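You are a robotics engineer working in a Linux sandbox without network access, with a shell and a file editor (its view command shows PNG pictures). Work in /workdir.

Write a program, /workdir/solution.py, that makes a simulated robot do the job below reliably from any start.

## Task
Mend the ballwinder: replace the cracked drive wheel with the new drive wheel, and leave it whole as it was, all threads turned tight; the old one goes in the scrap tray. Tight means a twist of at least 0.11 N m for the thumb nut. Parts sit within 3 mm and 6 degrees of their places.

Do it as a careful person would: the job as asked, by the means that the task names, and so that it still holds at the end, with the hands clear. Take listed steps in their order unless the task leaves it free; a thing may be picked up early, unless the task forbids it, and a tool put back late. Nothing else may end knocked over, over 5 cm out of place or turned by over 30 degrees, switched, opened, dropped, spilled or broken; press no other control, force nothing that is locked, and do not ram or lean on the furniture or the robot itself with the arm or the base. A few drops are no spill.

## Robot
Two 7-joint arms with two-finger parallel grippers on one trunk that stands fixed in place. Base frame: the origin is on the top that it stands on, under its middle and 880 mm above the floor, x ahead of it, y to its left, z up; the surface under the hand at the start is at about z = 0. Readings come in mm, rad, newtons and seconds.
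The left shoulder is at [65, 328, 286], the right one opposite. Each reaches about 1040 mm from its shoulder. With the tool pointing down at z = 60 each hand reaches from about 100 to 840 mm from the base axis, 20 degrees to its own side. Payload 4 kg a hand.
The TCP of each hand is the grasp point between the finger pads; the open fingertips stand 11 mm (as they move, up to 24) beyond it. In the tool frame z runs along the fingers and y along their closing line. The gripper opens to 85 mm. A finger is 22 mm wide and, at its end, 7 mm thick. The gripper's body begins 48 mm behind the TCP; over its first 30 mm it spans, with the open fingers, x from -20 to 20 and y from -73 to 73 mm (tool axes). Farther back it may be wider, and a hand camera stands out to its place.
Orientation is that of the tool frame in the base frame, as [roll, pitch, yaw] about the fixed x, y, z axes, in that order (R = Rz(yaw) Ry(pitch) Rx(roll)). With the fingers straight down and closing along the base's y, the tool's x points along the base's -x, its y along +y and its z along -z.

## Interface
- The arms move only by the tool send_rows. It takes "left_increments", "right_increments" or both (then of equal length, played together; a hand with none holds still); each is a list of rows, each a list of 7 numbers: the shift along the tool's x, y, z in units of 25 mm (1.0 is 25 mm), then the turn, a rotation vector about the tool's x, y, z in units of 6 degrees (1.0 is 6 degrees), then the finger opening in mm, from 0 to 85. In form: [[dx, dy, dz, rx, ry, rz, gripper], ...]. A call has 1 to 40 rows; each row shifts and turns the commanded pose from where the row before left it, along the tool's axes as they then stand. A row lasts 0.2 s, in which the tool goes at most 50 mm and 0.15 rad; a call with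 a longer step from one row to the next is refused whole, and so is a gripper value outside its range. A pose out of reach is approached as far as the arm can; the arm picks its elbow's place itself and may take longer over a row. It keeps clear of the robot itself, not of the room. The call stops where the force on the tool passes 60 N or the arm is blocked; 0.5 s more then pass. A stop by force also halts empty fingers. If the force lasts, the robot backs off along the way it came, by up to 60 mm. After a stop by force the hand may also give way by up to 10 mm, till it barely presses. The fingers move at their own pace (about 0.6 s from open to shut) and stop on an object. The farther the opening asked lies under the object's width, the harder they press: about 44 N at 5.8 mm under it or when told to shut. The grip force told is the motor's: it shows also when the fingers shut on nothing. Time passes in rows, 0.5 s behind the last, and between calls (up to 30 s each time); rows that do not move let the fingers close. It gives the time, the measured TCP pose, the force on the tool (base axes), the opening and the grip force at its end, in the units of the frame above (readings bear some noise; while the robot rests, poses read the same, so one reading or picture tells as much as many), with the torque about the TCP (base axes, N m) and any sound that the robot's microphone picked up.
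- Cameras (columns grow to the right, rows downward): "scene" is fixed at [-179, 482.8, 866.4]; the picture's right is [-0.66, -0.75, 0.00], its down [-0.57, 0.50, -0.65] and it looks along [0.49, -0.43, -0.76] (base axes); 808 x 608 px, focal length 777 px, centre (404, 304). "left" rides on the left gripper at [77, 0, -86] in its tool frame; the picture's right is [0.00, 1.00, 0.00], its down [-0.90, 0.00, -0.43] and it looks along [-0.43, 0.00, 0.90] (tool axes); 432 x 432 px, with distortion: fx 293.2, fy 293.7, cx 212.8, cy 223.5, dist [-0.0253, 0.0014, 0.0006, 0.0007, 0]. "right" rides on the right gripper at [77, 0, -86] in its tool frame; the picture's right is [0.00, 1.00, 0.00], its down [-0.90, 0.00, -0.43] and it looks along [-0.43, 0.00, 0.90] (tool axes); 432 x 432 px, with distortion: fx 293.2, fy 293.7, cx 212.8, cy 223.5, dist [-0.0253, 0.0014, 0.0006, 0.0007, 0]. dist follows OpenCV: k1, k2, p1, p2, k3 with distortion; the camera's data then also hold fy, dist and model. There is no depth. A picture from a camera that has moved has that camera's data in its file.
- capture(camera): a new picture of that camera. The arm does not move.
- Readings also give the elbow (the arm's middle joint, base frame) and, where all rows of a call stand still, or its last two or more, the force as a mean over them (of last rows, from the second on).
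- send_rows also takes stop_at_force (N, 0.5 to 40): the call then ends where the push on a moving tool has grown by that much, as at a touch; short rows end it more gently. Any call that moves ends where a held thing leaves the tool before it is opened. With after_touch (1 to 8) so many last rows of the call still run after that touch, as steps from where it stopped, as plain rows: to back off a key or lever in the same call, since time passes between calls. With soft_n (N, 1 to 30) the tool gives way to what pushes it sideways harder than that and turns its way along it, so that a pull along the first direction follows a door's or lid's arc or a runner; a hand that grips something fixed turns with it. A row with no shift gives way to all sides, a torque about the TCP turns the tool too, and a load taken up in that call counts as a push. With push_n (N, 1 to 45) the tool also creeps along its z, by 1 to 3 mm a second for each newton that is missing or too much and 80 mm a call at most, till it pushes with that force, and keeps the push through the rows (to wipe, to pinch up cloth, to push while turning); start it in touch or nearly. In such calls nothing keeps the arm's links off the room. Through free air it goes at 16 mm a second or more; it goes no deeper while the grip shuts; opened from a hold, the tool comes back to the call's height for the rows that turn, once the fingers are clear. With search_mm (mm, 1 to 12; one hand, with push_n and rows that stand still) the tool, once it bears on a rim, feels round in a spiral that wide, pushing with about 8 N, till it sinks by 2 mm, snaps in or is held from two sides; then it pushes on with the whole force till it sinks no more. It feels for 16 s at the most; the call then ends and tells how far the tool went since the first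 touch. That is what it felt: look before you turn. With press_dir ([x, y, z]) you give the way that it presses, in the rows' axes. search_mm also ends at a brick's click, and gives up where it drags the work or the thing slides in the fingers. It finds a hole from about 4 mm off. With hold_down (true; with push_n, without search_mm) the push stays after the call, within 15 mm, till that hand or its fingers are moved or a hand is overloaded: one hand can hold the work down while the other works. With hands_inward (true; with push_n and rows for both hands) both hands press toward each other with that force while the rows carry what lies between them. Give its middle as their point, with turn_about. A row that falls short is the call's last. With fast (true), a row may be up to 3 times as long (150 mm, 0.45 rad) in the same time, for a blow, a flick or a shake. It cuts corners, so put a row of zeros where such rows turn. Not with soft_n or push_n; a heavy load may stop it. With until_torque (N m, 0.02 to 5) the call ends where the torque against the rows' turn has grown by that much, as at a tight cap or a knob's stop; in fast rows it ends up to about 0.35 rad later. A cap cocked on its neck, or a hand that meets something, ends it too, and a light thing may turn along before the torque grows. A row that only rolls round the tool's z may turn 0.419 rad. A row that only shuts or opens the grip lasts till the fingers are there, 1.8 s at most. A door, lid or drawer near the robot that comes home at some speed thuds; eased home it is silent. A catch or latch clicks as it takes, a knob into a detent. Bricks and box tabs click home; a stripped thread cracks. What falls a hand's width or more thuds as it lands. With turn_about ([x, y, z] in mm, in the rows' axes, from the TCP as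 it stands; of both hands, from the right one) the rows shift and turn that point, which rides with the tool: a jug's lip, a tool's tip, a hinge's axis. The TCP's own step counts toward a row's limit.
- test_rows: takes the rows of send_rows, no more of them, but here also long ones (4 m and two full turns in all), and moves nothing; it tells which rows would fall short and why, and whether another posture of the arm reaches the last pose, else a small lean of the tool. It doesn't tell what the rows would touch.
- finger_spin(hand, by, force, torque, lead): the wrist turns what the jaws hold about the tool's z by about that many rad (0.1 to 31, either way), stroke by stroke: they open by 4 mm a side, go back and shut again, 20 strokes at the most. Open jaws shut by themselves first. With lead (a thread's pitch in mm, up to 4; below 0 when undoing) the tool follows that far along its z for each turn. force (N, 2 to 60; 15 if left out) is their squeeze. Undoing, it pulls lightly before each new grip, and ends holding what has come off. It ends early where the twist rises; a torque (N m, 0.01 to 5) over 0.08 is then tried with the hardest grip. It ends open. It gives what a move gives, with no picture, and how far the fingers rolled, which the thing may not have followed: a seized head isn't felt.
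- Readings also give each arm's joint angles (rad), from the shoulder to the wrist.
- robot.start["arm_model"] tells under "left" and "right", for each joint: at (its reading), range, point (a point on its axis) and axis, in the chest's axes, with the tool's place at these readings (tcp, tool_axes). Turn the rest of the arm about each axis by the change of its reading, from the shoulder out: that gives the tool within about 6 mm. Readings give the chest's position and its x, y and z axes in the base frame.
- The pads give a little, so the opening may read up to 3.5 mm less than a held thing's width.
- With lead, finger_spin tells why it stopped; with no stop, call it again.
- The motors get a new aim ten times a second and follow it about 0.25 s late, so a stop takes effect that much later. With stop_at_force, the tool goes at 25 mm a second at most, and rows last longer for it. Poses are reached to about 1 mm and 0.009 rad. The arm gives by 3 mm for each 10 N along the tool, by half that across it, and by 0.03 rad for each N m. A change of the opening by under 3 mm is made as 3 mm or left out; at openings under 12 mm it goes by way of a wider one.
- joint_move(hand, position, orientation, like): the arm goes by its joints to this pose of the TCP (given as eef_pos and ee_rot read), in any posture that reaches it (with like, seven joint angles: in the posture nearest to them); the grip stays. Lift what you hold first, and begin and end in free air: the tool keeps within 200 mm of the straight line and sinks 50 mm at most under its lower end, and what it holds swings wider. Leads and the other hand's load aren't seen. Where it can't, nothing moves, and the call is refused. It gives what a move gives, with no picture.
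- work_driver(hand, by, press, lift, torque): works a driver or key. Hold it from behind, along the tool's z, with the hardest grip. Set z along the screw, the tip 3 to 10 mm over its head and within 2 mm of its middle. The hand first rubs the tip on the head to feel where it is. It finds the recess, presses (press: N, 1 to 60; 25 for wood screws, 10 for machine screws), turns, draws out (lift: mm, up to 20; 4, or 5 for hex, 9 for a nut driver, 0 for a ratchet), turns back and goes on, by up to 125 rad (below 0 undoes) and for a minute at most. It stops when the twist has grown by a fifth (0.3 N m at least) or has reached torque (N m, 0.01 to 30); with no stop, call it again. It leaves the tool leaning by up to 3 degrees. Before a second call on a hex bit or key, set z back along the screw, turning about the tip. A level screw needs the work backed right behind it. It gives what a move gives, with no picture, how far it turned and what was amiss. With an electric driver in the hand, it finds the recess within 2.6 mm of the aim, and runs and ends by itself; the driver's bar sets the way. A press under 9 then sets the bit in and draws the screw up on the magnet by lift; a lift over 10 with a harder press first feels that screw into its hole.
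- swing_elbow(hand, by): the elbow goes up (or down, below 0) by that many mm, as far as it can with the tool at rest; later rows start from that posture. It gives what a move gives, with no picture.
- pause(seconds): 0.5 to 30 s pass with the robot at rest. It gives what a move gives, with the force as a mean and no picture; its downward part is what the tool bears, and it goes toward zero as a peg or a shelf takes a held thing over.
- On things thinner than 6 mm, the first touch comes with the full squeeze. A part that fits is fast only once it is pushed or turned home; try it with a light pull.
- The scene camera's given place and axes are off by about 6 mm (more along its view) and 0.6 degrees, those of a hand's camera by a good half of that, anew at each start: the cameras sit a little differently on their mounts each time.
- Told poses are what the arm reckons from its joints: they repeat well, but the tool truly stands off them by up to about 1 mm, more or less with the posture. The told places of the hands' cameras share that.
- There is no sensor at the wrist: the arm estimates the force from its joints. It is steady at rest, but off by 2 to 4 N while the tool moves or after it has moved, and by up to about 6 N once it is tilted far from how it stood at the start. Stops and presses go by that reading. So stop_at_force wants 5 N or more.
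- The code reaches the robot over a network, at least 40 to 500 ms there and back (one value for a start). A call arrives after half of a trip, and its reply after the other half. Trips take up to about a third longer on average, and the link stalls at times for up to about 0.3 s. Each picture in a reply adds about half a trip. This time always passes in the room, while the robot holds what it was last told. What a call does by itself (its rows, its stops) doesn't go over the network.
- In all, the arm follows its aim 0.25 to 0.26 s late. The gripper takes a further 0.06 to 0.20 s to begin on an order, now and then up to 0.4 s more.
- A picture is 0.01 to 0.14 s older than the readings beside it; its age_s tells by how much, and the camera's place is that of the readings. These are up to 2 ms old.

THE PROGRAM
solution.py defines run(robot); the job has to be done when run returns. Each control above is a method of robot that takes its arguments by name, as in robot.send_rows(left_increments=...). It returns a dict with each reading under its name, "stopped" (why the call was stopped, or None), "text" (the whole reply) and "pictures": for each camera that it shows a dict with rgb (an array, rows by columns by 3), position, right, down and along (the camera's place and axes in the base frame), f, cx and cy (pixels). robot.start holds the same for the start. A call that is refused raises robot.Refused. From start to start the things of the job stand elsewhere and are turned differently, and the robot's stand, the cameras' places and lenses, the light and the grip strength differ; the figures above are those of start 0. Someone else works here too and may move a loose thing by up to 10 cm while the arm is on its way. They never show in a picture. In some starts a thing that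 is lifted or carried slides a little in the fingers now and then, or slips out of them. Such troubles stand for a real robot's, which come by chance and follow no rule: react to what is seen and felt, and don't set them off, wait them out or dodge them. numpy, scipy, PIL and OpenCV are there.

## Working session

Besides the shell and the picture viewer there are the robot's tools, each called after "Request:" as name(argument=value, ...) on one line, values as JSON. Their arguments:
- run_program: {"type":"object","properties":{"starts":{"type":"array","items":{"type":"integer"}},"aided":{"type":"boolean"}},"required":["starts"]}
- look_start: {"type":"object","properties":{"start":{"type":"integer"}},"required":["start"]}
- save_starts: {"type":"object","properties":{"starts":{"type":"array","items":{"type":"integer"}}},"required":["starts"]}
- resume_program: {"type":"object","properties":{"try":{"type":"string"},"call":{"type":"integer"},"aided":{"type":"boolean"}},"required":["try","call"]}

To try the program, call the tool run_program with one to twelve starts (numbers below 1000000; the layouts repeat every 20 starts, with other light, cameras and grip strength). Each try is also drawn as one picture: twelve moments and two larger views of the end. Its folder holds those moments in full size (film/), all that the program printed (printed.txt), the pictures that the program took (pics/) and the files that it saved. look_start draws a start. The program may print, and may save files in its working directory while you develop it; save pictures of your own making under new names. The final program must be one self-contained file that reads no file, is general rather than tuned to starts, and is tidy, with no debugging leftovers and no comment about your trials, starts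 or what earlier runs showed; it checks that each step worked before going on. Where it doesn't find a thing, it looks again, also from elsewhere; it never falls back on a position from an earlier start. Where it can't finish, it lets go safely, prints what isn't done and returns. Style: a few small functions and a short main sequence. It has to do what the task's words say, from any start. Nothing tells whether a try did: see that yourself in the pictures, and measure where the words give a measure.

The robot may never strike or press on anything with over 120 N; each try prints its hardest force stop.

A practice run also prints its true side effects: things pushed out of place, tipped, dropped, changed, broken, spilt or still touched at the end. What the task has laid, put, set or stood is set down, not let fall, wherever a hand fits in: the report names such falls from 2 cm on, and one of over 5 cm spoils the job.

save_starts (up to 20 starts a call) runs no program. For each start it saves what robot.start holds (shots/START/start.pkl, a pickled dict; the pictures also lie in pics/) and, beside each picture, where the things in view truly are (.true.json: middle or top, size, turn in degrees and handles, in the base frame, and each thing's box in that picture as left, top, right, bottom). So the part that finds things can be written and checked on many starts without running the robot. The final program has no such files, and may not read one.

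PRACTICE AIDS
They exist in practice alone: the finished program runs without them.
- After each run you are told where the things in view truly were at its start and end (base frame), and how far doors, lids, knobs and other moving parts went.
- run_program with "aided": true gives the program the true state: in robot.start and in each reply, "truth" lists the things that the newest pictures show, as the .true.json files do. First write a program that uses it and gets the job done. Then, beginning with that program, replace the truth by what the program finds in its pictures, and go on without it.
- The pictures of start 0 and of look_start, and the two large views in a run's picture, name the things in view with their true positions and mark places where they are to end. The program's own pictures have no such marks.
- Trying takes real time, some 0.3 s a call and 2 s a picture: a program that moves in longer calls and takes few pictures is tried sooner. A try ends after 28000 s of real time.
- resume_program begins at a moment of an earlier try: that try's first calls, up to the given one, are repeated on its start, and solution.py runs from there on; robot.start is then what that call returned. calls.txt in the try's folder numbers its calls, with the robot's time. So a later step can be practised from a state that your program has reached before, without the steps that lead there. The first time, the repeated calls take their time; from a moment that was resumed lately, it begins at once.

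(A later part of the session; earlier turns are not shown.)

View /workdir/runs/030_start316/film.png

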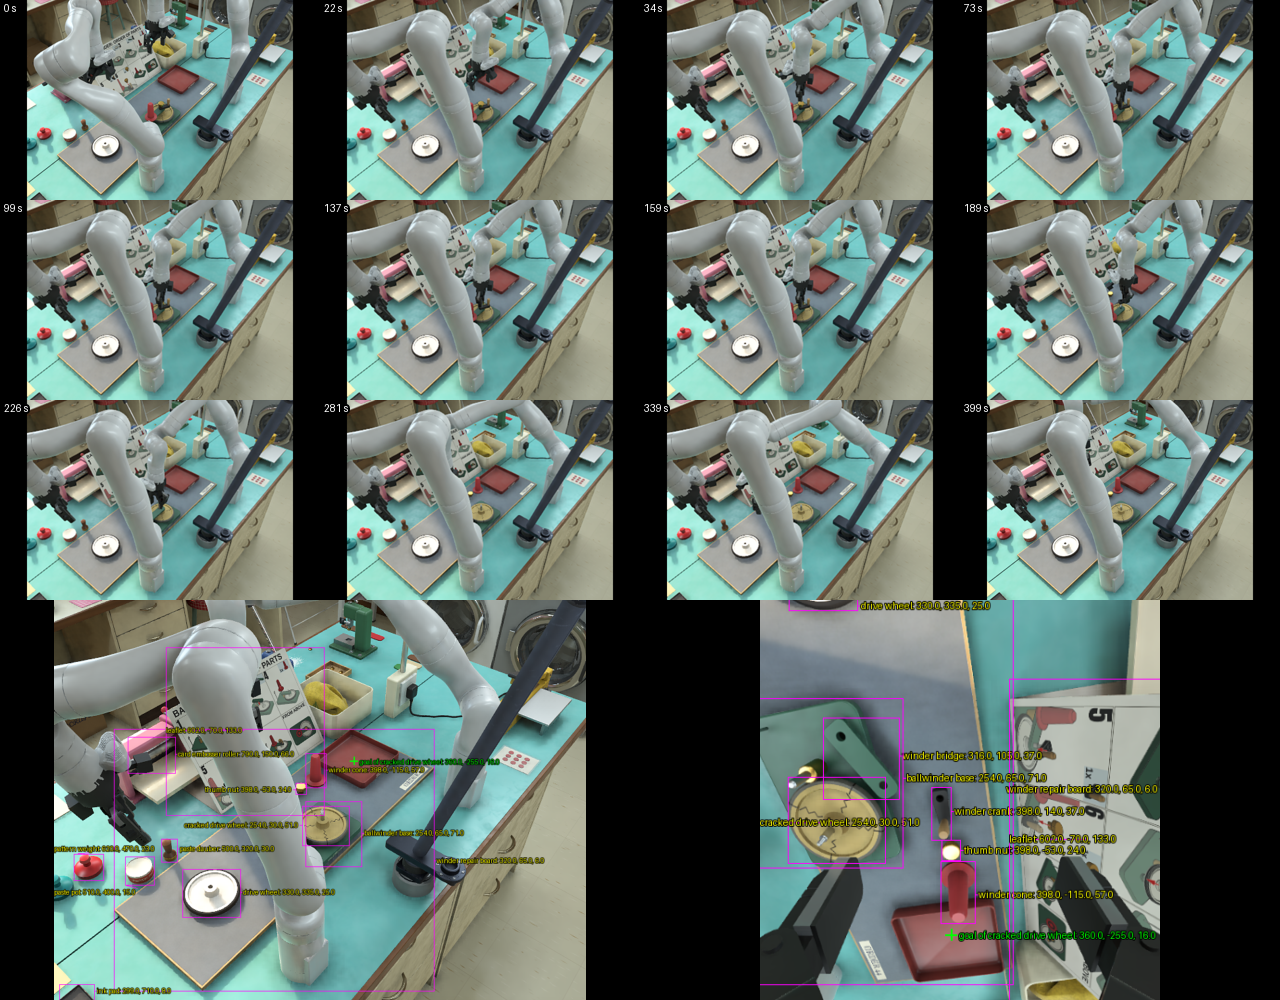

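View /workdir/runs/030_start317/film.png

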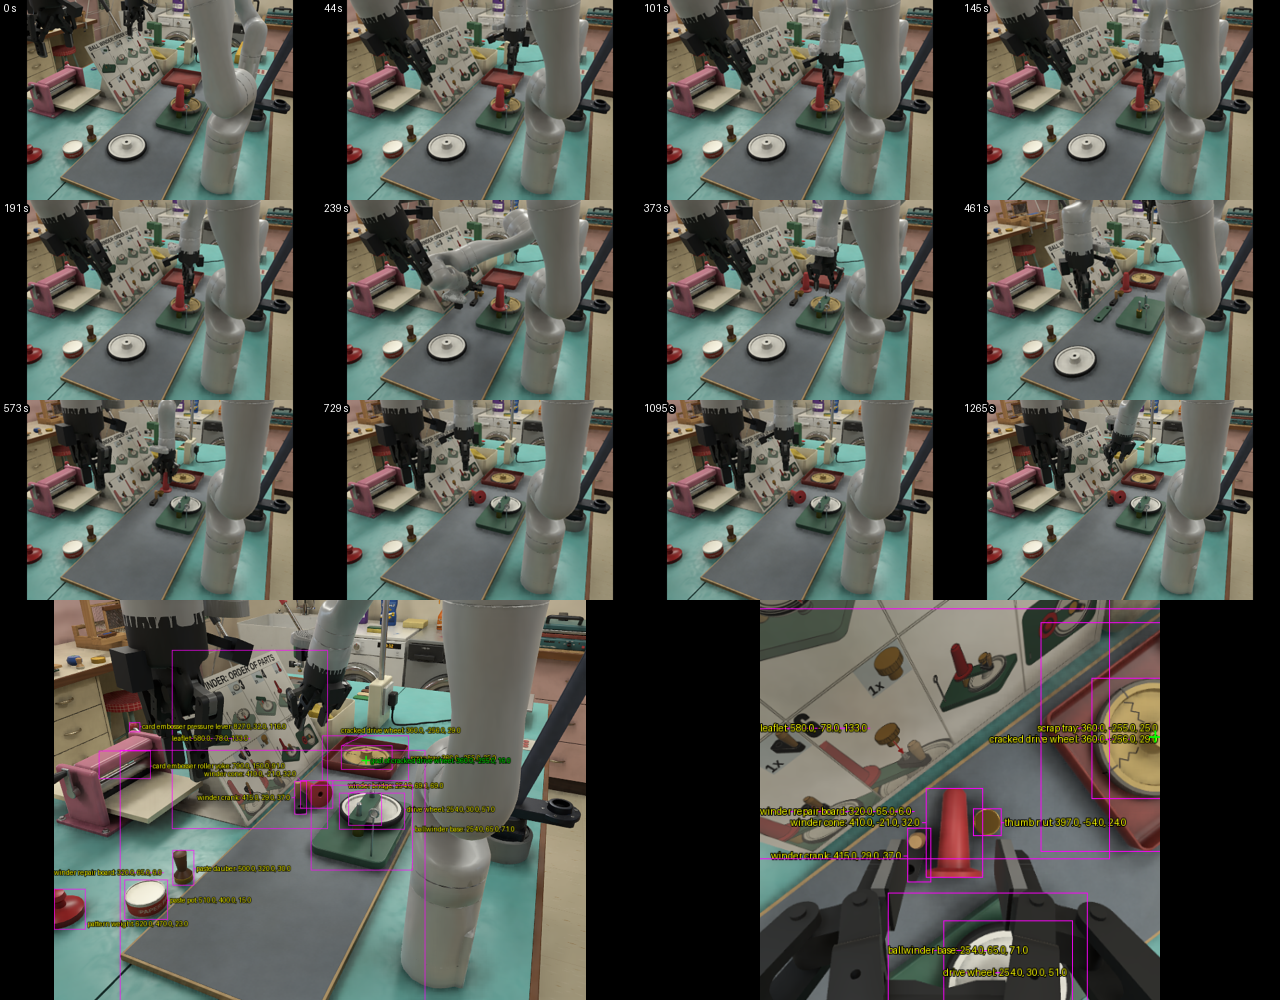

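```bash
cd /workdir && sed -n 1,420p solution.py
```

```text
"""Mend the ballwinder: strip it, scrap the cracked wheel, fit the new one, build it up again.

Lengths are in mm and angles in degrees. A pose is a 4 x 4 matrix. A part's own frame has its
origin at the foot of the bore that goes over the spindle or the post, and its z along that bore.
"""
import copy
from collections import namedtuple

import cv2
import numpy as np
from scipy.spatial.transform import Rotation


# ---------------------------------------------------------------- poses

def pose(xyz=(0, 0, 0), turn=(0, 0, 0)):
    """The pose with this origin and this rotation vector."""
    matrix = np.eye(4)
    matrix[:3, :3] = cv2.Rodrigues(np.radians(np.array(turn, float)))[0]
    matrix[:3, 3] = xyz
    return matrix


def upright(x=0, y=0, z=0, yaw=0):
    return pose((x, y, z), (0, 0, yaw))


def levelled(matrix, z):
    return upright(*matrix[:2, 3], z, yaw_of(matrix))


def nudged(matrix, step):
    """The pose shifted by step[:3] and turned by step[3:] about its origin, in the outer axes."""
    result = matrix.copy()
    result[:3, :3] = pose(turn=step[3:])[:3, :3] @ matrix[:3, :3]
    result[:3, 3] += step[:3]
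    return result


def shifted(matrix, x=0, y=0, z=0):
    return pose((x, y, z)) @ matrix


def inverse(matrix):
    return np.linalg.inv(matrix)


def apply(matrix, points):
    return np.asarray(points, float) @ matrix[:3, :3].T + matrix[:3, 3]


def yaw_of(matrix):
    return np.degrees(np.arctan2(matrix[1, 0], matrix[0, 0]))


def tilt_of(matrix):
    return np.degrees(np.arccos(np.clip(matrix[2, 2], -1, 1)))


def turn_between(first, second):
    """The rotation vector, in the first pose's axes, that leads to the second."""
    return Rotation.from_matrix(first[:3, :3].T @ second[:3, :3]).as_rotvec(degrees=True)


def apart(first, second):
    return np.linalg.norm(first[:2, 3] - second[:2, 3])


def wrapped(angle):
    return (angle + 180) % 360 - 180


def pointing_down(xyz, yaw, tilt=0):
    """A tool pose with the fingers down; the camera stands on the side opposite to yaw."""
    return upright(*xyz, yaw) @ pose(turn=(0, 180 + tilt, 0))


# ---------------------------------------------------------------- shapes

Piece = namedtuple("Piece", "points shade")  # a convex solid, and the shade that it stands out in


def lathe(*profile, x=0, y=0):
    """Points round an upright axis, from (radius, height) pairs."""
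    rings = []
    for radius, z in profile:
        angle = np.linspace(0, 2 * np.pi, 64 if radius > 20 else 32, endpoint=False)
        rings.append(np.c_[x + radius * np.cos(angle), y + radius * np.sin(angle), 0 * angle + z])
    return np.vstack(rings)


def slab(first, last, z0, z1):
    """Points round a plate along x. Each end is given as (x, half width, radius of its corners)."""
    points = np.vstack([lathe((corner, 0), x=x + inward * corner, y=side * (half - corner))
                        for (x, half, corner), inward in ((first, 1), (last, -1)) for side in (-1, 1)])
    rim = points[cv2.convexHull(points[:, :2].astype(np.float32), returnPoints=False).ravel(), :2]
    return np.vstack([np.c_[rim, np.full(len(rim), z)] for z in (z0, z1)])


BOARD = 12        # height of the repair board's face
TRAY_FLOOR = 4    # above the board
POST = 77         # from the spindle to the cone's post
POST_TOP = 88     # height of both above the board
PITCH = 1.0       # of the spindle's thread
MARGIN = 228      # from the spindle to the foot of the leaflet, which leans back behind the board
FINGERTIP = 23.5  # how far the closed fingers reach beyond the TCP
ASKEW = 7         # a part that leans by less than this counts as level


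class Thing:
    """A thing of the job: its shape, how it is gripped, its seat on the base, and where it is now."""

    def __init__(self, name, shape, repeat=0, seat=None, berth=None, width=0, pinch=None, falls=(), necks=()):
        self.name, self.shape, self.seat, self.width = name, shape, seat, width
        self.body = np.vstack([piece.points for piece in shape if piece.shade != "hole"])
        self.repeat = repeat  # the turn after which it looks the same; 0 for a round thing
        self.berth = berth    # where it is best laid aside, in the board's frame
        self.pinch = pinch    # where the fingertips go, in its own frame
        self.falls = falls    # the turns by which it can topple
        self.necks = necks    # its grips when it has toppled: place, 0 across its axis or 90 along it, width
        self.pose = None

    @property
    def toppled(self):
        return tilt_of(self.pose) > 45

    @property
    def heading(self):
        """The direction in which the top of a toppled thing points."""
        return np.degrees(np.arctan2(self.pose[1, 2], self.pose[0, 2]))

    @property
    def raised(self):
        """Is it up on something, rather than on the board or on the tray's floor?"""
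        return self.bottom(self.pose) > BOARD + TRAY_FLOOR + 2

    @property
    def clearance(self):
        """How far the hand rises from its grip to be clear of the thing and to have a good view of it."""
        return max(55, self.body[:, 2].max() - self.pinch[2] + 15)

    def bottom(self, where):
        return apply(where, self.body)[:, 2].min()


def wheel(name):
    return Thing(name, [Piece(lathe((59.1, 11.9)), "light"), Piece(lathe((5.3, 26)), "hole"),
                        Piece(lathe((65, 0), (65, 11)), None), Piece(lathe((15, 0), (15, 26)), None)],
                 seat=upright(z=26), pinch=(0, 0, 14.5), width=29.3, berth=upright(280, -60))


class Bench:
    """All the things of the job."""

    def __init__(self):
        self.base = Thing("base", [
            Piece(slab((-80, 72, 22), (150, 72, 22), 5.5, 18), "green"),
            Piece(lathe((5, 20), (5, 75), (3, POST_TOP)), None),
            Piece(lathe((12, 20), (12, 52), x=POST), None),
            Piece(lathe((5, 52), (5, POST_TOP), x=POST), None),
            Piece(lathe((13, 20), (13, 119), x=130, y=50), None)], repeat=180)
        self.tray = Thing("scrap tray", [
            Piece(np.vstack([slab((-86, 86, 10), (86, 86, 10), 0, 1),
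                             slab((-90, 90, 12), (90, 90, 12), 23, 26)]), "red")], repeat=90)
        self.old_wheel, self.new_wheel = wheel("cracked wheel"), wheel("new wheel")
        self.bridge = Thing("bridge", [
            Piece(slab((-56.2, 15.8, 14.5), (56.4, 15.8, 9.5), 0, 10), "green"),
            Piece(lathe((5.3, 10), x=-POST / 2), "hole"), Piece(lathe((5.3, 10), x=POST / 2), "hole")],
            repeat=180, seat=upright(POST / 2, 0, 52), pinch=(0, 0, 2), width=32, berth=upright(90, -145))
        self.cone = Thing("cone", [
            Piece(lathe((29.3, 1.6), (29.3, 4.3)), "red"),
            Piece(lathe((15.8, 10), (12.6, 84.7), (8.9, 90)), "red")],
            seat=upright(POST, 0, 62), pinch=(0, 0, 42), width=29.2, berth=upright(-148, -145),
            falls=[(0, 101, 0)], necks=[((0, 0, 42), 0, 30), ((0, 0, 70), 0, 27)])
        self.crank = Thing("crank", [
            Piece(slab((-12.1, 11.4, 6), (45.6, 8.1, 6.5), 0, 12), "dark"),
            Piece(lathe((5.2, 12), (8.2, 41.7), (6.6, 50), x=37.2), "yellow"),
            Piece(lathe((5.3, 11.7)), "hole")],
            repeat=360, seat=upright(z=62), pinch=(23, 0, 3), width=20.3, berth=upright(0, -145, 0, 180),
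            falls=[(90, 0, 0), (-90, 0, 0)],
            necks=[((37.2, 0, 37), 0, 16), ((6, 0, 6), 90, 12), ((16.7, 0, 4), 0, 57)])
        self.nut = Thing("thumb nut", [
            Piece(lathe((14, 14), (14, 22.9)), "yellow"),
            Piece(lathe((7, 0), (7, 14)), "yellow")],
            seat=upright(z=75), pinch=(0, 0, 11), width=28, berth=upright(-83, -145),
            falls=[(0, 63, 0), (0, 90, 0), (0, 180, 0)], necks=[((0, 0, 18.5), 0, 28), ((0, 0, 11.5), 90, 26)])
        self.things = [self.base, self.tray, self.old_wheel, self.new_wheel,
                       self.bridge, self.cone, self.crank, self.nut]
        self.board = None  # the winder's first pose, which the free places on the board are reckoned from

    def known(self, *left_out):
        """The shapes and poses of the things whose place is known."""
        return [(thing.shape, thing.pose) for thing in self.things
                if thing.pose is not None and thing not in left_out]

    def around(self, *left_out):
        """Those of them that can hide another thing from above."""
        return self.known(self.tray, *left_out)

    def seat_of(self, thing):
        return self.base.pose @ thing.seat

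    def on_winder(self, thing):
        if thing.seat is None or thing.pose is None:
            return False
        return apart(thing.pose, self.seat_of(thing)) < 6 and tilt_of(thing.pose) < ASKEW

    def free_place(self, thing):
        """The free place on the board that is nearest to the thing's berth."""
        steps = sorted(((x, y, 0) for x in range(-150, 151, 15) for y in (0, 25)), key=np.linalg.norm)
        places = [self.board @ shifted(thing.berth, *step) for step in steps]
        filled = np.vstack([thing.body * (share, share, 1) for share in (1, 0.75, 0.5, 0.25)])
        overlaps = self.overlap(np.array([apply(place, filled) for place in places]), 14, thing)
        return places[int(np.argmin(np.maximum(overlaps, 1)))]

    def move_base(self, where):
        """Take a new pose of the base for true, for the parts on it as well."""
        motion = where @ inverse(self.base.pose)
        for thing in [thing for thing in self.things if self.on_winder(thing)] + [self.base]:
            thing.pose = motion @ thing.pose

    def overlap(self, points, margin, *left_out):
        """How far the deepest of the points (sets x points x 3) lies under the tops of the things."""
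        cell, corner = 2, np.array([-100, -800])
        tops = np.full((800, 450), BOARD, np.float32)
        solids = [apply(where, piece.points) for shape, where in self.known(*left_out) for piece in shape]
        for solid in sorted(solids, key=lambda solid: solid[:, 2].max()):
            cells = np.round((solid[:, :2] - corner) / cell).astype(np.int32)
            cv2.fillConvexPoly(tops, cv2.convexHull(cells), float(solid[:, 2].max()))
        tops = cv2.dilate(tops, cv2.getStructuringElement(cv2.MORPH_ELLIPSE, (margin + 1, margin + 1)))
        cells = np.clip(np.round((points[..., :2] - corner) / cell).astype(int), 0, (449, 799))
        return np.max(tops[cells[..., 1], cells[..., 0]] - points[..., 2], axis=-1)

    def trespass(self, points):
        """How far the deepest of the points (sets x points x 3) lies under the slope of the leaflet."""
        return np.max(1.4 * (-apply(inverse(self.board), points)[..., 1] - MARGIN) - points[..., 2], axis=-1)


# ---------------------------------------------------------------- seeing

EDGE_FLOOR = {"red": 0.008, "green": 0.003, "yellow": 0.006, "light": 0.06, "dark": 0.03, "hole": 0.04}
Outline = namedtuple("Outline", "points normals shades")


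def finger_solids(opening):
    """The fingers and their links as convex solids in the tool frame."""
    half, tip = opening / 2, np.interp(opening, (30, 50, 70, 85), (FINGERTIP, 22, 17, 11))
    finger = [(11, half - 0.5, tip), (11, half + 8, tip), (11, half - 0.5, tip - 39),
              (10, half + 18, tip - 12), (14, half + 24, tip - 39)]
    link = [(15, half + 3, tip - 36), (15, half + 30, tip - 32), (21, half / 2 + 3, -48), (21, 78, -48)]
    return [np.array([(front * x, side * y, z) for x, y, z in section for front in (-1, 1)])
            for section in (finger, link) for side in (-1, 1)]


class Mount:
    """Where a hand's camera sits in the tool frame: as told, and a correction in the camera's axes."""

    def __init__(self, picture, tool):
        camera = pose(picture["position"])
        axes = np.column_stack([picture[key] for key in ("right", "down", "along")])
        camera[:3, :3] = Rotation.from_matrix(axes).as_matrix()
        self.told, self.correction = inverse(tool) @ camera, np.zeros(6)

    def pose(self):
        return self.told @ pose(self.correction[:3], self.correction[3:])


class View:
    """One picture of a hand's camera, with the pose of the tool and the opening of its fingers."""

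    def __init__(self, picture, tool, opening, mount):
        self.tool, self.opening, self.mount = tool, opening, mount
        self.focal = np.array([picture["f"], picture.get("fy", picture["f"])])
        self.centre = np.array([picture["cx"], picture["cy"]])
        self.distortion = picture.get("dist", np.zeros(5))
        rgb = cv2.GaussianBlur(np.asarray(picture["rgb"], np.float32), (0, 0), 0.7)
        self.size = np.array(rgb.shape[1::-1])
        red, green, blue = rgb.transpose(2, 0, 1)
        total = red + green + blue + 40
        light = total / cv2.GaussianBlur(total, (0, 0), 8)
        self.shades = {"red": (red - green) / total, "green": (green - np.maximum(red, blue)) / total,
                       "yellow": (np.minimum(red, green) - blue) / total,
                       "light": light, "dark": -light, "hole": -light}
        steps = np.sqrt(np.abs(cv2.Sobel(np.log(cv2.GaussianBlur(rgb, (0, 0), 0.7) + 15), -1, 0, 1)).sum(axis=2))
        self.shades["crease"] = steps - cv2.blur(steps, (1, 13))

    def project(self, points):
        local = apply(inverse(self.tool @ self.mount.pose()), points)
        flat = np.clip(local[..., :2] / np.maximum(local[..., 2:], 1), -2.5, 2.5)
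        x, y = flat[..., 0], flat[..., 1]
        k1, k2, p1, p2 = self.distortion[:4]
        r2 = x * x + y * y
        bent = flat * (1 + k1 * r2 + k2 * r2 * r2)[..., None]
        bent[..., 0] += 2 * p1 * x * y + p2 * (r2 + 2 * x * x)
        bent[..., 1] += 2 * p2 * x * y + p1 * (r2 + 2 * y * y)
        return bent * self.focal + self.centre

    def sample(self, shade, pixels):
        flat = pixels.astype(np.float32).reshape(len(pixels), -1, 2)
        values = cv2.remap(self.shades[shade], flat, None, cv2.INTER_LINEAR, borderMode=cv2.BORDER_REPLICATE)
        return values.reshape(pixels.shape[:-1])

    def clear(self, pixels):
        """Which pixels lie in the picture and beside the gripper."""
        free = np.all((pixels > 4) & (pixels < self.size - (5, 26)), axis=-1)
        for solid in finger_solids(self.opening):
            free &= ~covered(pixels, self.project(apply(self.tool, solid)), 3)
        return free


def hull_of(pixels):
    """A convex outline: the indices of its corners, and the sides and outward normals from them on."""
    order = cv2.convexHull(pixels.astype(np.float32), returnPoints=False).ravel()
    sides = np.roll(pixels[order], -1, axis=0) - pixels[order]
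    lengths = np.linalg.norm(sides, axis=1) + 1e-9
    return order, lengths, sides[:, ::-1] * (1, -1) / lengths[:, None]


def covered(pixels, corners, margin):
    order, _, normals = hull_of(corners)
    within = pixels @ normals.T < np.sum(corners[order] * normals, axis=1) + margin
    return within.all(axis=-1) & (len(order) > 2)


def likeness(first, second, shape, hold):
    """How well the creases across a thing in the fingers agree in two pictures: near 0 if it has slid."""
    pixels = np.mgrid[0:first.size[0]:2, 0:first.size[1]].reshape(2, -1).T
    inside = [covered(pixels, first.project(apply(first.tool @ hold, piece.points)), 2) for piece in shape]
    pixels = pixels[np.any(inside, axis=0)]
    columns, rows = pixels[first.clear(pixels)].T
    return np.corrcoef(first.shades["crease"][rows, columns], second.shades["crease"][rows, columns])[0, 1]


def outline(view, shape, where, others=(), spacing=4):
    """Points on the visible silhouette of a shape (in its frame), with their normals in the picture."""
    solids = [apply(where, piece.points) for piece in shape]
    around = [apply(place, piece.points) for other, place in others for piece in other]
    drawn = [view.project(solid) for solid in solids + around]
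    standing = tilt_of(where) <= 45
    points, normals, shades = [], [], []
    for index, piece in enumerate(shape):
        if not piece.shade or (piece.shade == "hole" and not standing):
            continue
        order, lengths, outward = hull_of(drawn[index])
        ends = np.cumsum(lengths)
        stops = np.arange(0, ends[-1], spacing)
        side = np.searchsorted(ends, stops)
        share = (1 - (ends[side] - stops) / lengths[side])[:, None]
        rim = piece.points[order[side]] * (1 - share) + piece.points[np.roll(order, -1)[side]] * share
        world = apply(where, rim)
        pixels = view.project(world)
        seen = view.clear(pixels)
        for number, solid in enumerate(solids + around):
            own = number < len(shape)
            same_shade = own and shape[number].shade == piece.shade
            up = where[:3, 2] if own and standing else (0, 0, 1)
            if number != index:
                in_front = same_shade | ((solid @ up).max() > world @ up + 3)
                seen &= ~(in_front & covered(pixels, drawn[number], 0 if same_shade else 2))
        points.append(rim[seen])
        normals.append(outward[side][seen])
        shades += [piece.shade] * int(seen.sum())
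    return Outline(np.vstack(points), np.vstack(normals), np.array(shades, str))


def edges_near(view, line, where, reach):
    """For each outline point the pixel of the best edge within reach, and a weight (0: no edge)."""
    pixels = view.project(apply(where, line.points))
    steps = np.arange(-reach - 1.5, reach + 1.6, 0.5)
    offsets, weights = np.zeros(len(pixels)), np.zeros(len(pixels))
    for shade in set(line.shades):
        chosen = line.shades == shade
        normals = line.normals[chosen][:, None]
        across = pixels[chosen][:, None] + steps[:, None] * normals
        profile = np.mean([view.sample(shade, across + k * normals[..., ::-1] * (1, -1))
                           for k in (-1.5, 0, 1.5)], axis=0)
        fall = (profile[:, :-4] - profile[:, 4:]) / 2 / EDGE_FLOOR[shade]
        left, middle, right = fall[:, :-2], fall[:, 1:-1], fall[:, 2:]
        peaks = np.where((middle >= left) & (middle > right) & (middle > 1), middle, 0)
        best = np.argmax(peaks * np.exp(-(steps[3:-3] / reach) ** 2), axis=1)
        row = np.arange(len(best))
        a, b, c = left[row, best], middle[row, best], right[row, best]
        offsets[chosen] = steps[3:-3][best] + 0.25 * (a - c) / np.minimum(a - 2 * b + c, -1e-6)
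        weights[chosen] = np.minimum(peaks[row, best] / 3, 1)
    return pixels + np.where(weights > 0, offsets, 0)[:, None] * line.normals, weights


def adjust(views, scene, spread, reaches):
    """Find the values for which scene(values), a list of (shape, pose, hiders), fits the views.

    The values are expected to be 0 within spread. Returns them and the share of the outlines met.
    """
    spread = np.asarray(spread, float)
    values = np.zeros(len(spread))
    for reach in reaches:
        sights = []
        for number, (shape, where, others) in enumerate(scene(values)):
            for view in views:
                line = outline(view, shape, where, others)
                if len(line.points):
                    sights.append((number, view, line, *edges_near(view, line, where, reach)))
        if sum(len(sight[3]) for sight in sights) < 12:
            return values, 0.0

        def misfit(trial):
            things = scene(trial)
            return np.concatenate([np.sum((view.project(apply(things[number][1], line.points)) - found)
                                          * line.normals, axis=1) for number, view, line, found, _ in sights])

        strength = np.concatenate([sight[4] for sight in sights])
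        error = misfit(values)
        slopes = np.column_stack([(misfit(values + 0.01 * axis) - error) / 0.01 for axis in np.eye(len(values))])
        step = np.zeros(len(values))
        for width in np.geomspace(reach, max(reach / 4, 0.8), 5):
            weights = strength / (1 + ((error + slopes @ step) / width) ** 2) ** 2
            normal = slopes.T @ (slopes * weights[:, None]) + np.diag(spread ** -2)
            step = -np.linalg.solve(normal, slopes.T @ (weights * error) + values / spread ** 2)
        values = values + step
    return values, float(np.mean((strength > 0) & (np.abs(misfit(values)) < 1.5)))
```

```bash
cd /workdir && sed -n 420,820p solution.py
```

```text
# How far a fit may shift along x, y, z and turn about them
LEVEL = (6, 6, 0.01, 0.01, 0.01, 6)  # a thing that stands level at a known height
ROUGH = (6, 6, 10, 0.01, 0.01, 6)    # the same, where the height or the camera's place is in doubt
FREE = (6, 6, 10, 3, 3, 6)           # a thing that lies as it fell


def fit_pose(views, shape, guess, others, spread=LEVEL):
    """The pose near the guess that fits the views, and the share of the outline that is met."""
    step, share = adjust(views, lambda step: [(shape, nudged(guess, step), others)], spread, (7, 4, 2.5))
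    where = nudged(guess, step)
    seen, whole = (sum(len(outline(view, shape, where, hiders).points) for view in views) for hiders in (others, ()))
    return where, share * min(1, seen / (0.4 * whole + 1))


def best_fits(view, shape, starts, offsets, others, spread):
    """Shift each start to where its outline has most contrast, and fit the likeliest."""
    hits = []
    for where in starts:
        line = outline(view, shape, where, others, spacing=7)
        if len(line.points) < 6:
            continue
        pixels = view.project(apply(where, line.points) + offsets[:, None])
        score = np.zeros(len(offsets))
        for shade in set(line.shades):
            chosen = line.shades == shade
            spots, across = pixels[:, chosen], 3 * line.normals[chosen]
            contrast = view.sample(shade, spots - across) - view.sample(shade, spots + across)
            score += np.tanh(contrast / (10 * EDGE_FLOOR[shade])).sum(axis=1)
        hits.append((score.max() / (len(line.points) + 6), shifted(where, *offsets[score.argmax()])))
    hits.sort(key=lambda hit: -hit[0])
    return [fit_pose([view], shape, where, others, spread) for _, where in hits[:6]]


def best_of(fits):
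    return max(fits, key=lambda fit: fit[1], default=(pose(), 0.0))


def search(view, shape, guess, others, radius, repeat, spread):
    """Fits of a shape within the radius of the guess, turned about the vertical by up to half its repeat."""
    def grid(reach, step):
        marks = np.arange(-int(reach / step), int(reach / step) + 1) * step
        return np.array([(x, y, 0) for x in marks for y in marks], float)

    turns = np.arange(-repeat / 2, repeat / 2, 6) if repeat else [0]
    starts = [nudged(guess, np.r_[tile, 0, 0, turn]) for tile in grid(radius + 31, 64) for turn in turns]
    body = np.vstack([piece.points for piece in shape])
    return [(where, share * min(1, view.clear(view.project(apply(where, body))).mean() / 0.7))
            for where, share in best_fits(view, shape, starts, grid(min(radius, 32), 4), others, spread)]


def search_fingers(view, shape, hold):
    """How a thing that has slid or swung between the pads sits in the tool frame, and how well that fits."""
    view = copy.copy(view)
    view.tool = inverse(upright(*apply(view.tool, (0, 0, FINGERTIP - 4)), yaw_of(view.tool))) @ view.tool
    starts = [pose(turn=(0, swing, 0)) @ view.tool @ hold for swing in range(-55, 56, 5)]
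    offsets = np.array([(x, 0, -z) for x in range(-12, 13, 2) for z in range(0, 27, 2)], float)
    where, share = best_of(best_fits(view, shape, starts, offsets, (), (2, 0.3, 2, 0.01, 4, 0.01)))
    return inverse(view.tool) @ where, share


# ---------------------------------------------------------------- moving

class Mishap(Exception):
    """A step did not work out; it can be tried again."""


class Stuck(Exception):
    """The job cannot go on."""


def grip_row(opening):
    return [0, 0, 0, 0, 0, 0, opening]


def pose_along(start, goal, share):
    between = start @ pose(turn=turn_between(start, goal) * share)
    between[:3, 3] += (goal[:3, 3] - start[:3, 3]) * share
    return between


def rows_between(start, goal, opening, stride=45):
    shift, turn = goal[:3, 3] - start[:3, 3], turn_between(start, goal)
    count = int(max(np.linalg.norm(shift) / stride, np.linalg.norm(turn) / 8.3)) + 1
    return [[*(pose_along(start, goal, index / count)[:3, :3].T @ shift / count / 25),
             *(turn / count / 6), opening] for index in range(count)]


def hand_points(opening):
    """Points on the underside of the fingers, the gripper's body and the camera, in the tool frame."""
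    body = [(x, y, -48) for x in (-20, 0, 20) for y in np.linspace(-73, 73, 11)]
    wrist = [(x, y, -78) for x in (-45, -30, 30, 45) for y in np.linspace(-45, 45, 7)]
    camera = [(x, y, -68) for x in (55, 70, 85, 100) for y in np.linspace(-24, 24, 5)]
    return np.vstack([*finger_solids(opening), body, wrist, camera])


class Hand:
    """One arm with its gripper and camera."""

    def __init__(self, robot, bench, side, home, posture):
        self.robot, self.bench, self.side = robot, bench, side
        self.home, self.posture = home, posture  # a tool pose in free air, and about the joint angles there
        self.sign = 1 if side == "left" else -1
        self.shoulder = np.array([60, 330 * self.sign])
        self.reading, self.heard = robot.start, ""
        self.opening = 85
        self.mount = Mount(robot.start["pictures"][side], self.tool)
        self.span = 30    # the width of what the fingers are to grip
        self.load = None  # the thing in the fingers
        self.hold = None  # its pose in the tool frame
        self.first_view = None  # the picture of it as it was gripped
        self.blocked = []  # grips that the fingers did not get down to

    def read(self, name):
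        return np.asarray(self.reading[f"{self.side}_{name}"], float)

    @property
    def tool(self):
        where = pose(self.read("eef_pos"))
        where[:3, :3] = Rotation.from_euler("xyz", self.read("ee_rot")).as_matrix()
        return where

    @property
    def holding(self):
        return abs(self.read("gripper_width") - self.span) < 6

    def bearing(self, where):
        """Direction and distance of a pose from the shoulder."""
        x, y = where[:2, 3] - self.shoulder
        return np.degrees(np.arctan2(y, x)), np.hypot(x, y)

    def wrist_angle(self, tool):
        """About where the last joint stands at this tool pose, from the middle of its range."""
        return wrapped(yaw_of(tool) - self.bearing(tool)[0])

    def manages(self, tool):
        """Does the arm get to this tool pose, with the wrist neither cramped nor stretched?"""
        return 260 < self.bearing(tool @ pose((0, 0, -310)))[1] < 650 and abs(self.wrist_angle(tool)) < 165

    def send(self, rows, **options):
        """Play the rows; returns why they were stopped, or None."""
        self.opening = rows[-1][6]
        for first in range(0, len(rows), 40):
            batch = [[float(value) for value in row] for row in rows[first:first + 40]]
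            self.reading = self.robot.send_rows(**{self.side + "_increments": batch}, **options)
            self.heard += "".join(line for line in self.reading["text"].splitlines() if "heard" in line)
            if self.load:
                self.load.pose = self.tool @ self.hold
            if self.reading["stopped"]:
                break
        return self.reading["stopped"]

    def move(self, *goals, stride=45, **options):
        stops = [self.tool, *goals]
        return self.send([row for start, goal in zip(stops, stops[1:])
                          for row in rows_between(start, goal, self.opening, stride)], **options)

    def rise(self, height, **options):
        return self.move(shifted(self.tool, z=height), **options)

    def settle(self, goal):
        """Work off what the arm's friction leaves between the tool and its goal."""
        for _ in range(3):
            if np.linalg.norm(goal[:3, 3] - self.tool[:3, 3]) < 0.45:
                break
            self.move(pose_along(self.tool, goal, 0.7))

    def fingers(self, opening):
        self.send([grip_row(opening)])

    def travel(self, goal):
        """Go to a pose: straight up as far as needed to clear the things, across, and straight down."""
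        start = self.tool
        swing = self.wrist_angle(goal) - self.wrist_angle(start)
        way = [start, goal]
        if abs(swing) > 140:
            middle = pointing_down((start[:3, 3] + goal[:3, 3]) / 2, 0)
            yaw = self.bearing(middle)[0] + 180 + self.wrist_angle(start) + swing / 2
            way.insert(1, pointing_down(middle[:3, 3], yaw))
        body = hand_points(self.span if self.load else max(self.opening, self.read("gripper_width")))
        if self.load:
            body = np.vstack([body, apply(self.hold, self.load.body)])
        swept = [pose_along(a, b, share) for a, b in zip(way, way[1:]) for share in np.linspace(0, 1, 40)]
        points = np.array([apply(shifted(where, z=-where[2, 3]), body) for where in swept])
        height = self.bench.overlap(points, 10, self.load).max() + (25 if self.load else 10)
        way = [shifted(where, z=max(0, height - where[2, 3])) for where in way]
        if self.move(*way, goal) or np.linalg.norm(goal[:3, 3] - self.tool[:3, 3]) > 40:
            raise Mishap(f"the {self.side} hand did not get where it was sent")

    def unwind(self):
        """Bring the arm into the posture that it works in."""
        self.rise(max(0, 400 - self.tool[2, 3]))
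        high = shifted(self.home, z=400 - self.home[2, 3])
        try:
            self.reading = self.robot.joint_move(
                hand=self.side, position=high[:3, 3].tolist(), like=self.posture,
                orientation=Rotation.from_matrix(high[:3, :3]).as_euler("xyz").tolist())
        except self.robot.Refused:
            self.move(high)
        self.move(self.home)

    def look(self):
        picture = self.robot.capture(camera=self.side)["pictures"][self.side]
        return View(picture, self.tool, float(self.read("gripper_width")), self.mount)

    def look_from(self, xyz, yaw, tilt=0):
        """A picture from that place, or from the nearest one that the arm reaches with ease."""
        distance = self.bearing(pose(xyz))[1]
        x, y = self.shoulder + (xyz[:2] - self.shoulder) * np.clip(distance, 220, 630) / distance
        self.travel(pointing_down((x, y, xyz[2]), yaw, tilt))
        return self.look()


# ---------------------------------------------------------------- finding the things

SURE = 0.4   # the share of its outline that has to be met for a thing to be seen where it is expected
FOUND = 0.7  # the same for a thing that is searched for


def easy_yaw(hand):
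    """The tool's yaw for round things and for looking round."""
    return -100 if hand.side == "right" else 70


def is_wheel(hand, thing):
    return thing in (hand.bench.old_wheel, hand.bench.new_wheel)


def glimpse(hand, thing, view):
    """Is the thing about where it is believed to be? If so, its pose is brought up to date."""
    where, share = fit_pose([view], thing.shape, thing.pose, hand.bench.around(thing))
    if share >= SURE:
        thing.pose = where
    return share >= SURE


def lookouts(hand, near):
    """Pictures from above, first of the given place and then of those round it, each with its place."""
    for x, y in ((0, 0), (0, -110), (0, 110), (-90, 0), (90, 0)):
        place = levelled(shifted(near, x, y), BOARD)
        hand.opening = 0 if hand.load else 85
        yield hand.look_from((*place[:2, 3], 290), easy_yaw(hand)), place


def find(hand, thing, near):
    """Look for a thing that stands on the board."""
    for view, place in lookouts(hand, near):
        others = [(hand.load.shape, hand.load.pose)] if hand.load else []
        where, share = best_of(search(view, thing.shape, place, others, 150, thing.repeat, ROUGH))
        if share >= FOUND:
            return levelled(where, BOARD)
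    raise Stuck(f"the {thing.name} is nowhere to be seen")


def sightings(bench, thing, view, place):
    """Where the picture may show a part: standing or toppled, on the board or up on something."""
    for fall in ((0, 0, 0), *thing.falls):
        lie, repeat = pose(turn=fall), 360 if any(fall) else thing.repeat
        for height, radius in ((0, 150), (28, 90), (62, 90)):
            guess = shifted(place, z=height - thing.bottom(lie)) @ lie
            yield from search(view, thing.shape, guess, bench.around(thing), radius, repeat, FREE)


def likeliest(bench, thing, fits):
    """The best few fits that lie in no other thing; one that is upright or rests on the board comes first."""
    def buried(where):
        points = np.maximum(apply(where, thing.body), (-np.inf, -np.inf, BOARD))
        return np.percentile(bench.overlap(points[:, None], 0, thing, bench.tray), 70) > 3

    def doubt(fit):
        return min(abs(thing.bottom(fit[0]) - BOARD), 5) / 50 + (tilt_of(fit[0]) > 45) / 25 - fit[1]

    return sorted((fit for fit in fits if fit[1] > SURE and not buried(fit[0])), key=doubt)[:20]


def find_part(hand, thing):
    """Look for a part however it may lie; a sighting is checked from two more sides."""
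    bench, others = hand.bench, hand.bench.around(thing)
    for view, place in lookouts(hand, thing.pose):
        views, fits = [view], likeliest(bench, thing, sightings(bench, thing, view, place))
        for yaw in easy_yaw(hand) + hand.sign * np.array([50, -40]):
            if fits:
                views.append(hand.look_from(apply(upright(*fits[0][0][:2, 3], 195, yaw), (-60, 0, 0)), yaw))
                fits = likeliest(bench, thing, [fit_pose(views, thing.shape, fit[0], others, FREE) for fit in fits])
        if fits and fits[0][1] >= FOUND:
            where = fits[0][0]
            for _ in range(4):
                where, _ = fit_pose(views, thing.shape, where, others, FREE)
            if tilt_of(where) >= ASKEW:
                return where
            where, _ = fit_pose(views, thing.shape, levelled(where, where[2, 3]), others, ROUGH)
            return levelled(where, BOARD if abs(where[2, 3] - BOARD) < 2.5 else where[2, 3])
    raise Stuck(f"the {thing.name} is nowhere to be seen")


def check_base(bench, view):
    where, share = fit_pose([view], bench.base.shape, bench.base.pose, bench.around(bench.base))
    if share < 0.35 or apart(where, bench.base.pose) > 4:
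        raise Mishap("the winder is not seen where it stood")


def calibrate(hand, views, things):
    """Fit the camera's mount together with the place of a group of things seen from several sides."""
    anchor, still = things[0].pose, hand.bench.around(*things)

    def scene(values):
        hand.mount.correction[:] = values[:6]
        motion = nudged(anchor, np.r_[values[6:8], 0, 0, 0, values[8]]) @ inverse(anchor)
        group = [(thing.shape, motion @ thing.pose) for thing in things]
        return [(shape, where, still + [other for other in group if other[0] is not shape])
                for shape, where in group]

    values, share = adjust(views, scene, (7, 7, 7, 1, 1, 1, 25, 25, 8), (14, 10, 7, 5, 3, 2))
    for thing, (_, where, _) in zip(things, scene(values)):
        thing.pose = where
    if share < 0.75:
        hand.mount.correction[:] = 0
        raise Mishap(f"the {hand.side} camera's pictures of the {things[0].name} do not agree")


def spot_winder(hand):
    """Find the whole winder, by its cone and then by the things under it."""
    bench = hand.bench
    parts = [bench.old_wheel, bench.bridge, bench.cone]
    to_post = pose((-POST, 0, 0))
    whole = [Piece(apply(to_post @ seat, piece.points), piece.shade) for shape, seat in
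             [(bench.base.shape, pose())] + [(part.shape, part.seat) for part in parts]
             for piece in shape if piece.shade != "hole"]
    for x, y in ((280, 0), (300, 150), (300, -200), (430, 0)):
        view = hand.look_from((x, y, 340), -90, 25)
        guess = upright(x, y + 50, BOARD + bench.cone.seat[2, 3])
        cones = [cone for cone, share in search(view, bench.cone.shape, guess, [], 260, 0, ROUGH) if share > SURE]
        where, share = best_of(fit for cone in cones
                               for fit in search(view, whole, levelled(cone, BOARD), [], 8, 360, ROUGH))
        if share >= FOUND:
            bench.base.pose = levelled(where, BOARD) @ to_post
            for part in parts + [bench.nut]:
                part.pose = bench.seat_of(part)
            return view
    raise Stuck("the ballwinder is nowhere to be seen")


def survey(hand):
    """Pictures of the winder from three sides."""
    x, y = hand.bench.base.pose[:2, 3]
    hand.opening = 85
    return [hand.look_from((x + dx, y + dy * hand.sign, z), yaw * hand.sign) for dx, dy, z, yaw in
            ((15, 10, 215, 10), (0, -10, 230, 90), (-10, 10, 205, 170))]


def measure_crank(bench, views):
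    """See which way the crank points on its seat."""
    crank, seat, others = bench.crank, bench.seat_of(bench.crank), bench.around(bench.crank)
    seen, _ = best_of(search(views[-2], crank.shape, seat, others, 0, 360, LEVEL))
    where, share = fit_pose(views, crank.shape, upright(*seat[:3, 3], yaw_of(seen)), others, (0.01,) * 5 + (6,))
    if share < SURE:
        raise Mishap("the crank is not to be seen on the winder")
    crank.pose = where


def measure_winder(hand, _):
    """Find the winder, calibrate the camera on it, and note how the crank points."""
    bench = hand.bench
    views = [spot_winder(hand), *survey(hand)]
    calibrate(hand, views, [bench.base, bench.old_wheel, bench.bridge, bench.cone, bench.nut])
    measure_crank(bench, views)
    bench.crank.seat = inverse(bench.base.pose) @ bench.crank.pose
    bench.board = bench.base.pose


def measure_again(hand, stray):
    """See whether the winder or its crank has been moved, while the stray part may be anywhere."""
    bench, base = hand.bench, hand.bench.base
    views = survey(hand)
    where, share = fit_pose(views, base.shape, base.pose, bench.around(base, stray))
    if share < 0.6:
        bench.move_base(find(hand, base, base.pose))
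        raise Mishap("the winder had been moved")
    if apart(where, base.pose) > 1.5:
        bench.move_base(where)
    if stray is bench.nut:
        measure_crank(bench, views)


def measure_new_wheel(hand, _):
    """Find the new wheel and calibrate the camera on it."""
    wheel = hand.bench.new_wheel
    wheel.pose = find(hand, wheel, hand.bench.board @ wheel.berth)
    x, y = wheel.pose[:2, 3]
    away = hand.bearing(wheel.pose)[0]
    views = [hand.look_from((x + 30, y, z), away + yaw) for z, yaw in ((220, 220), (200, 130), (180, 40))]
    calibrate(hand, views, [wheel])


# ---------------------------------------------------------------- handling the parts

Grip = namedtuple("Grip", "tool width")
PLAY = 14  # how much wider than a thing the fingers open round it
```

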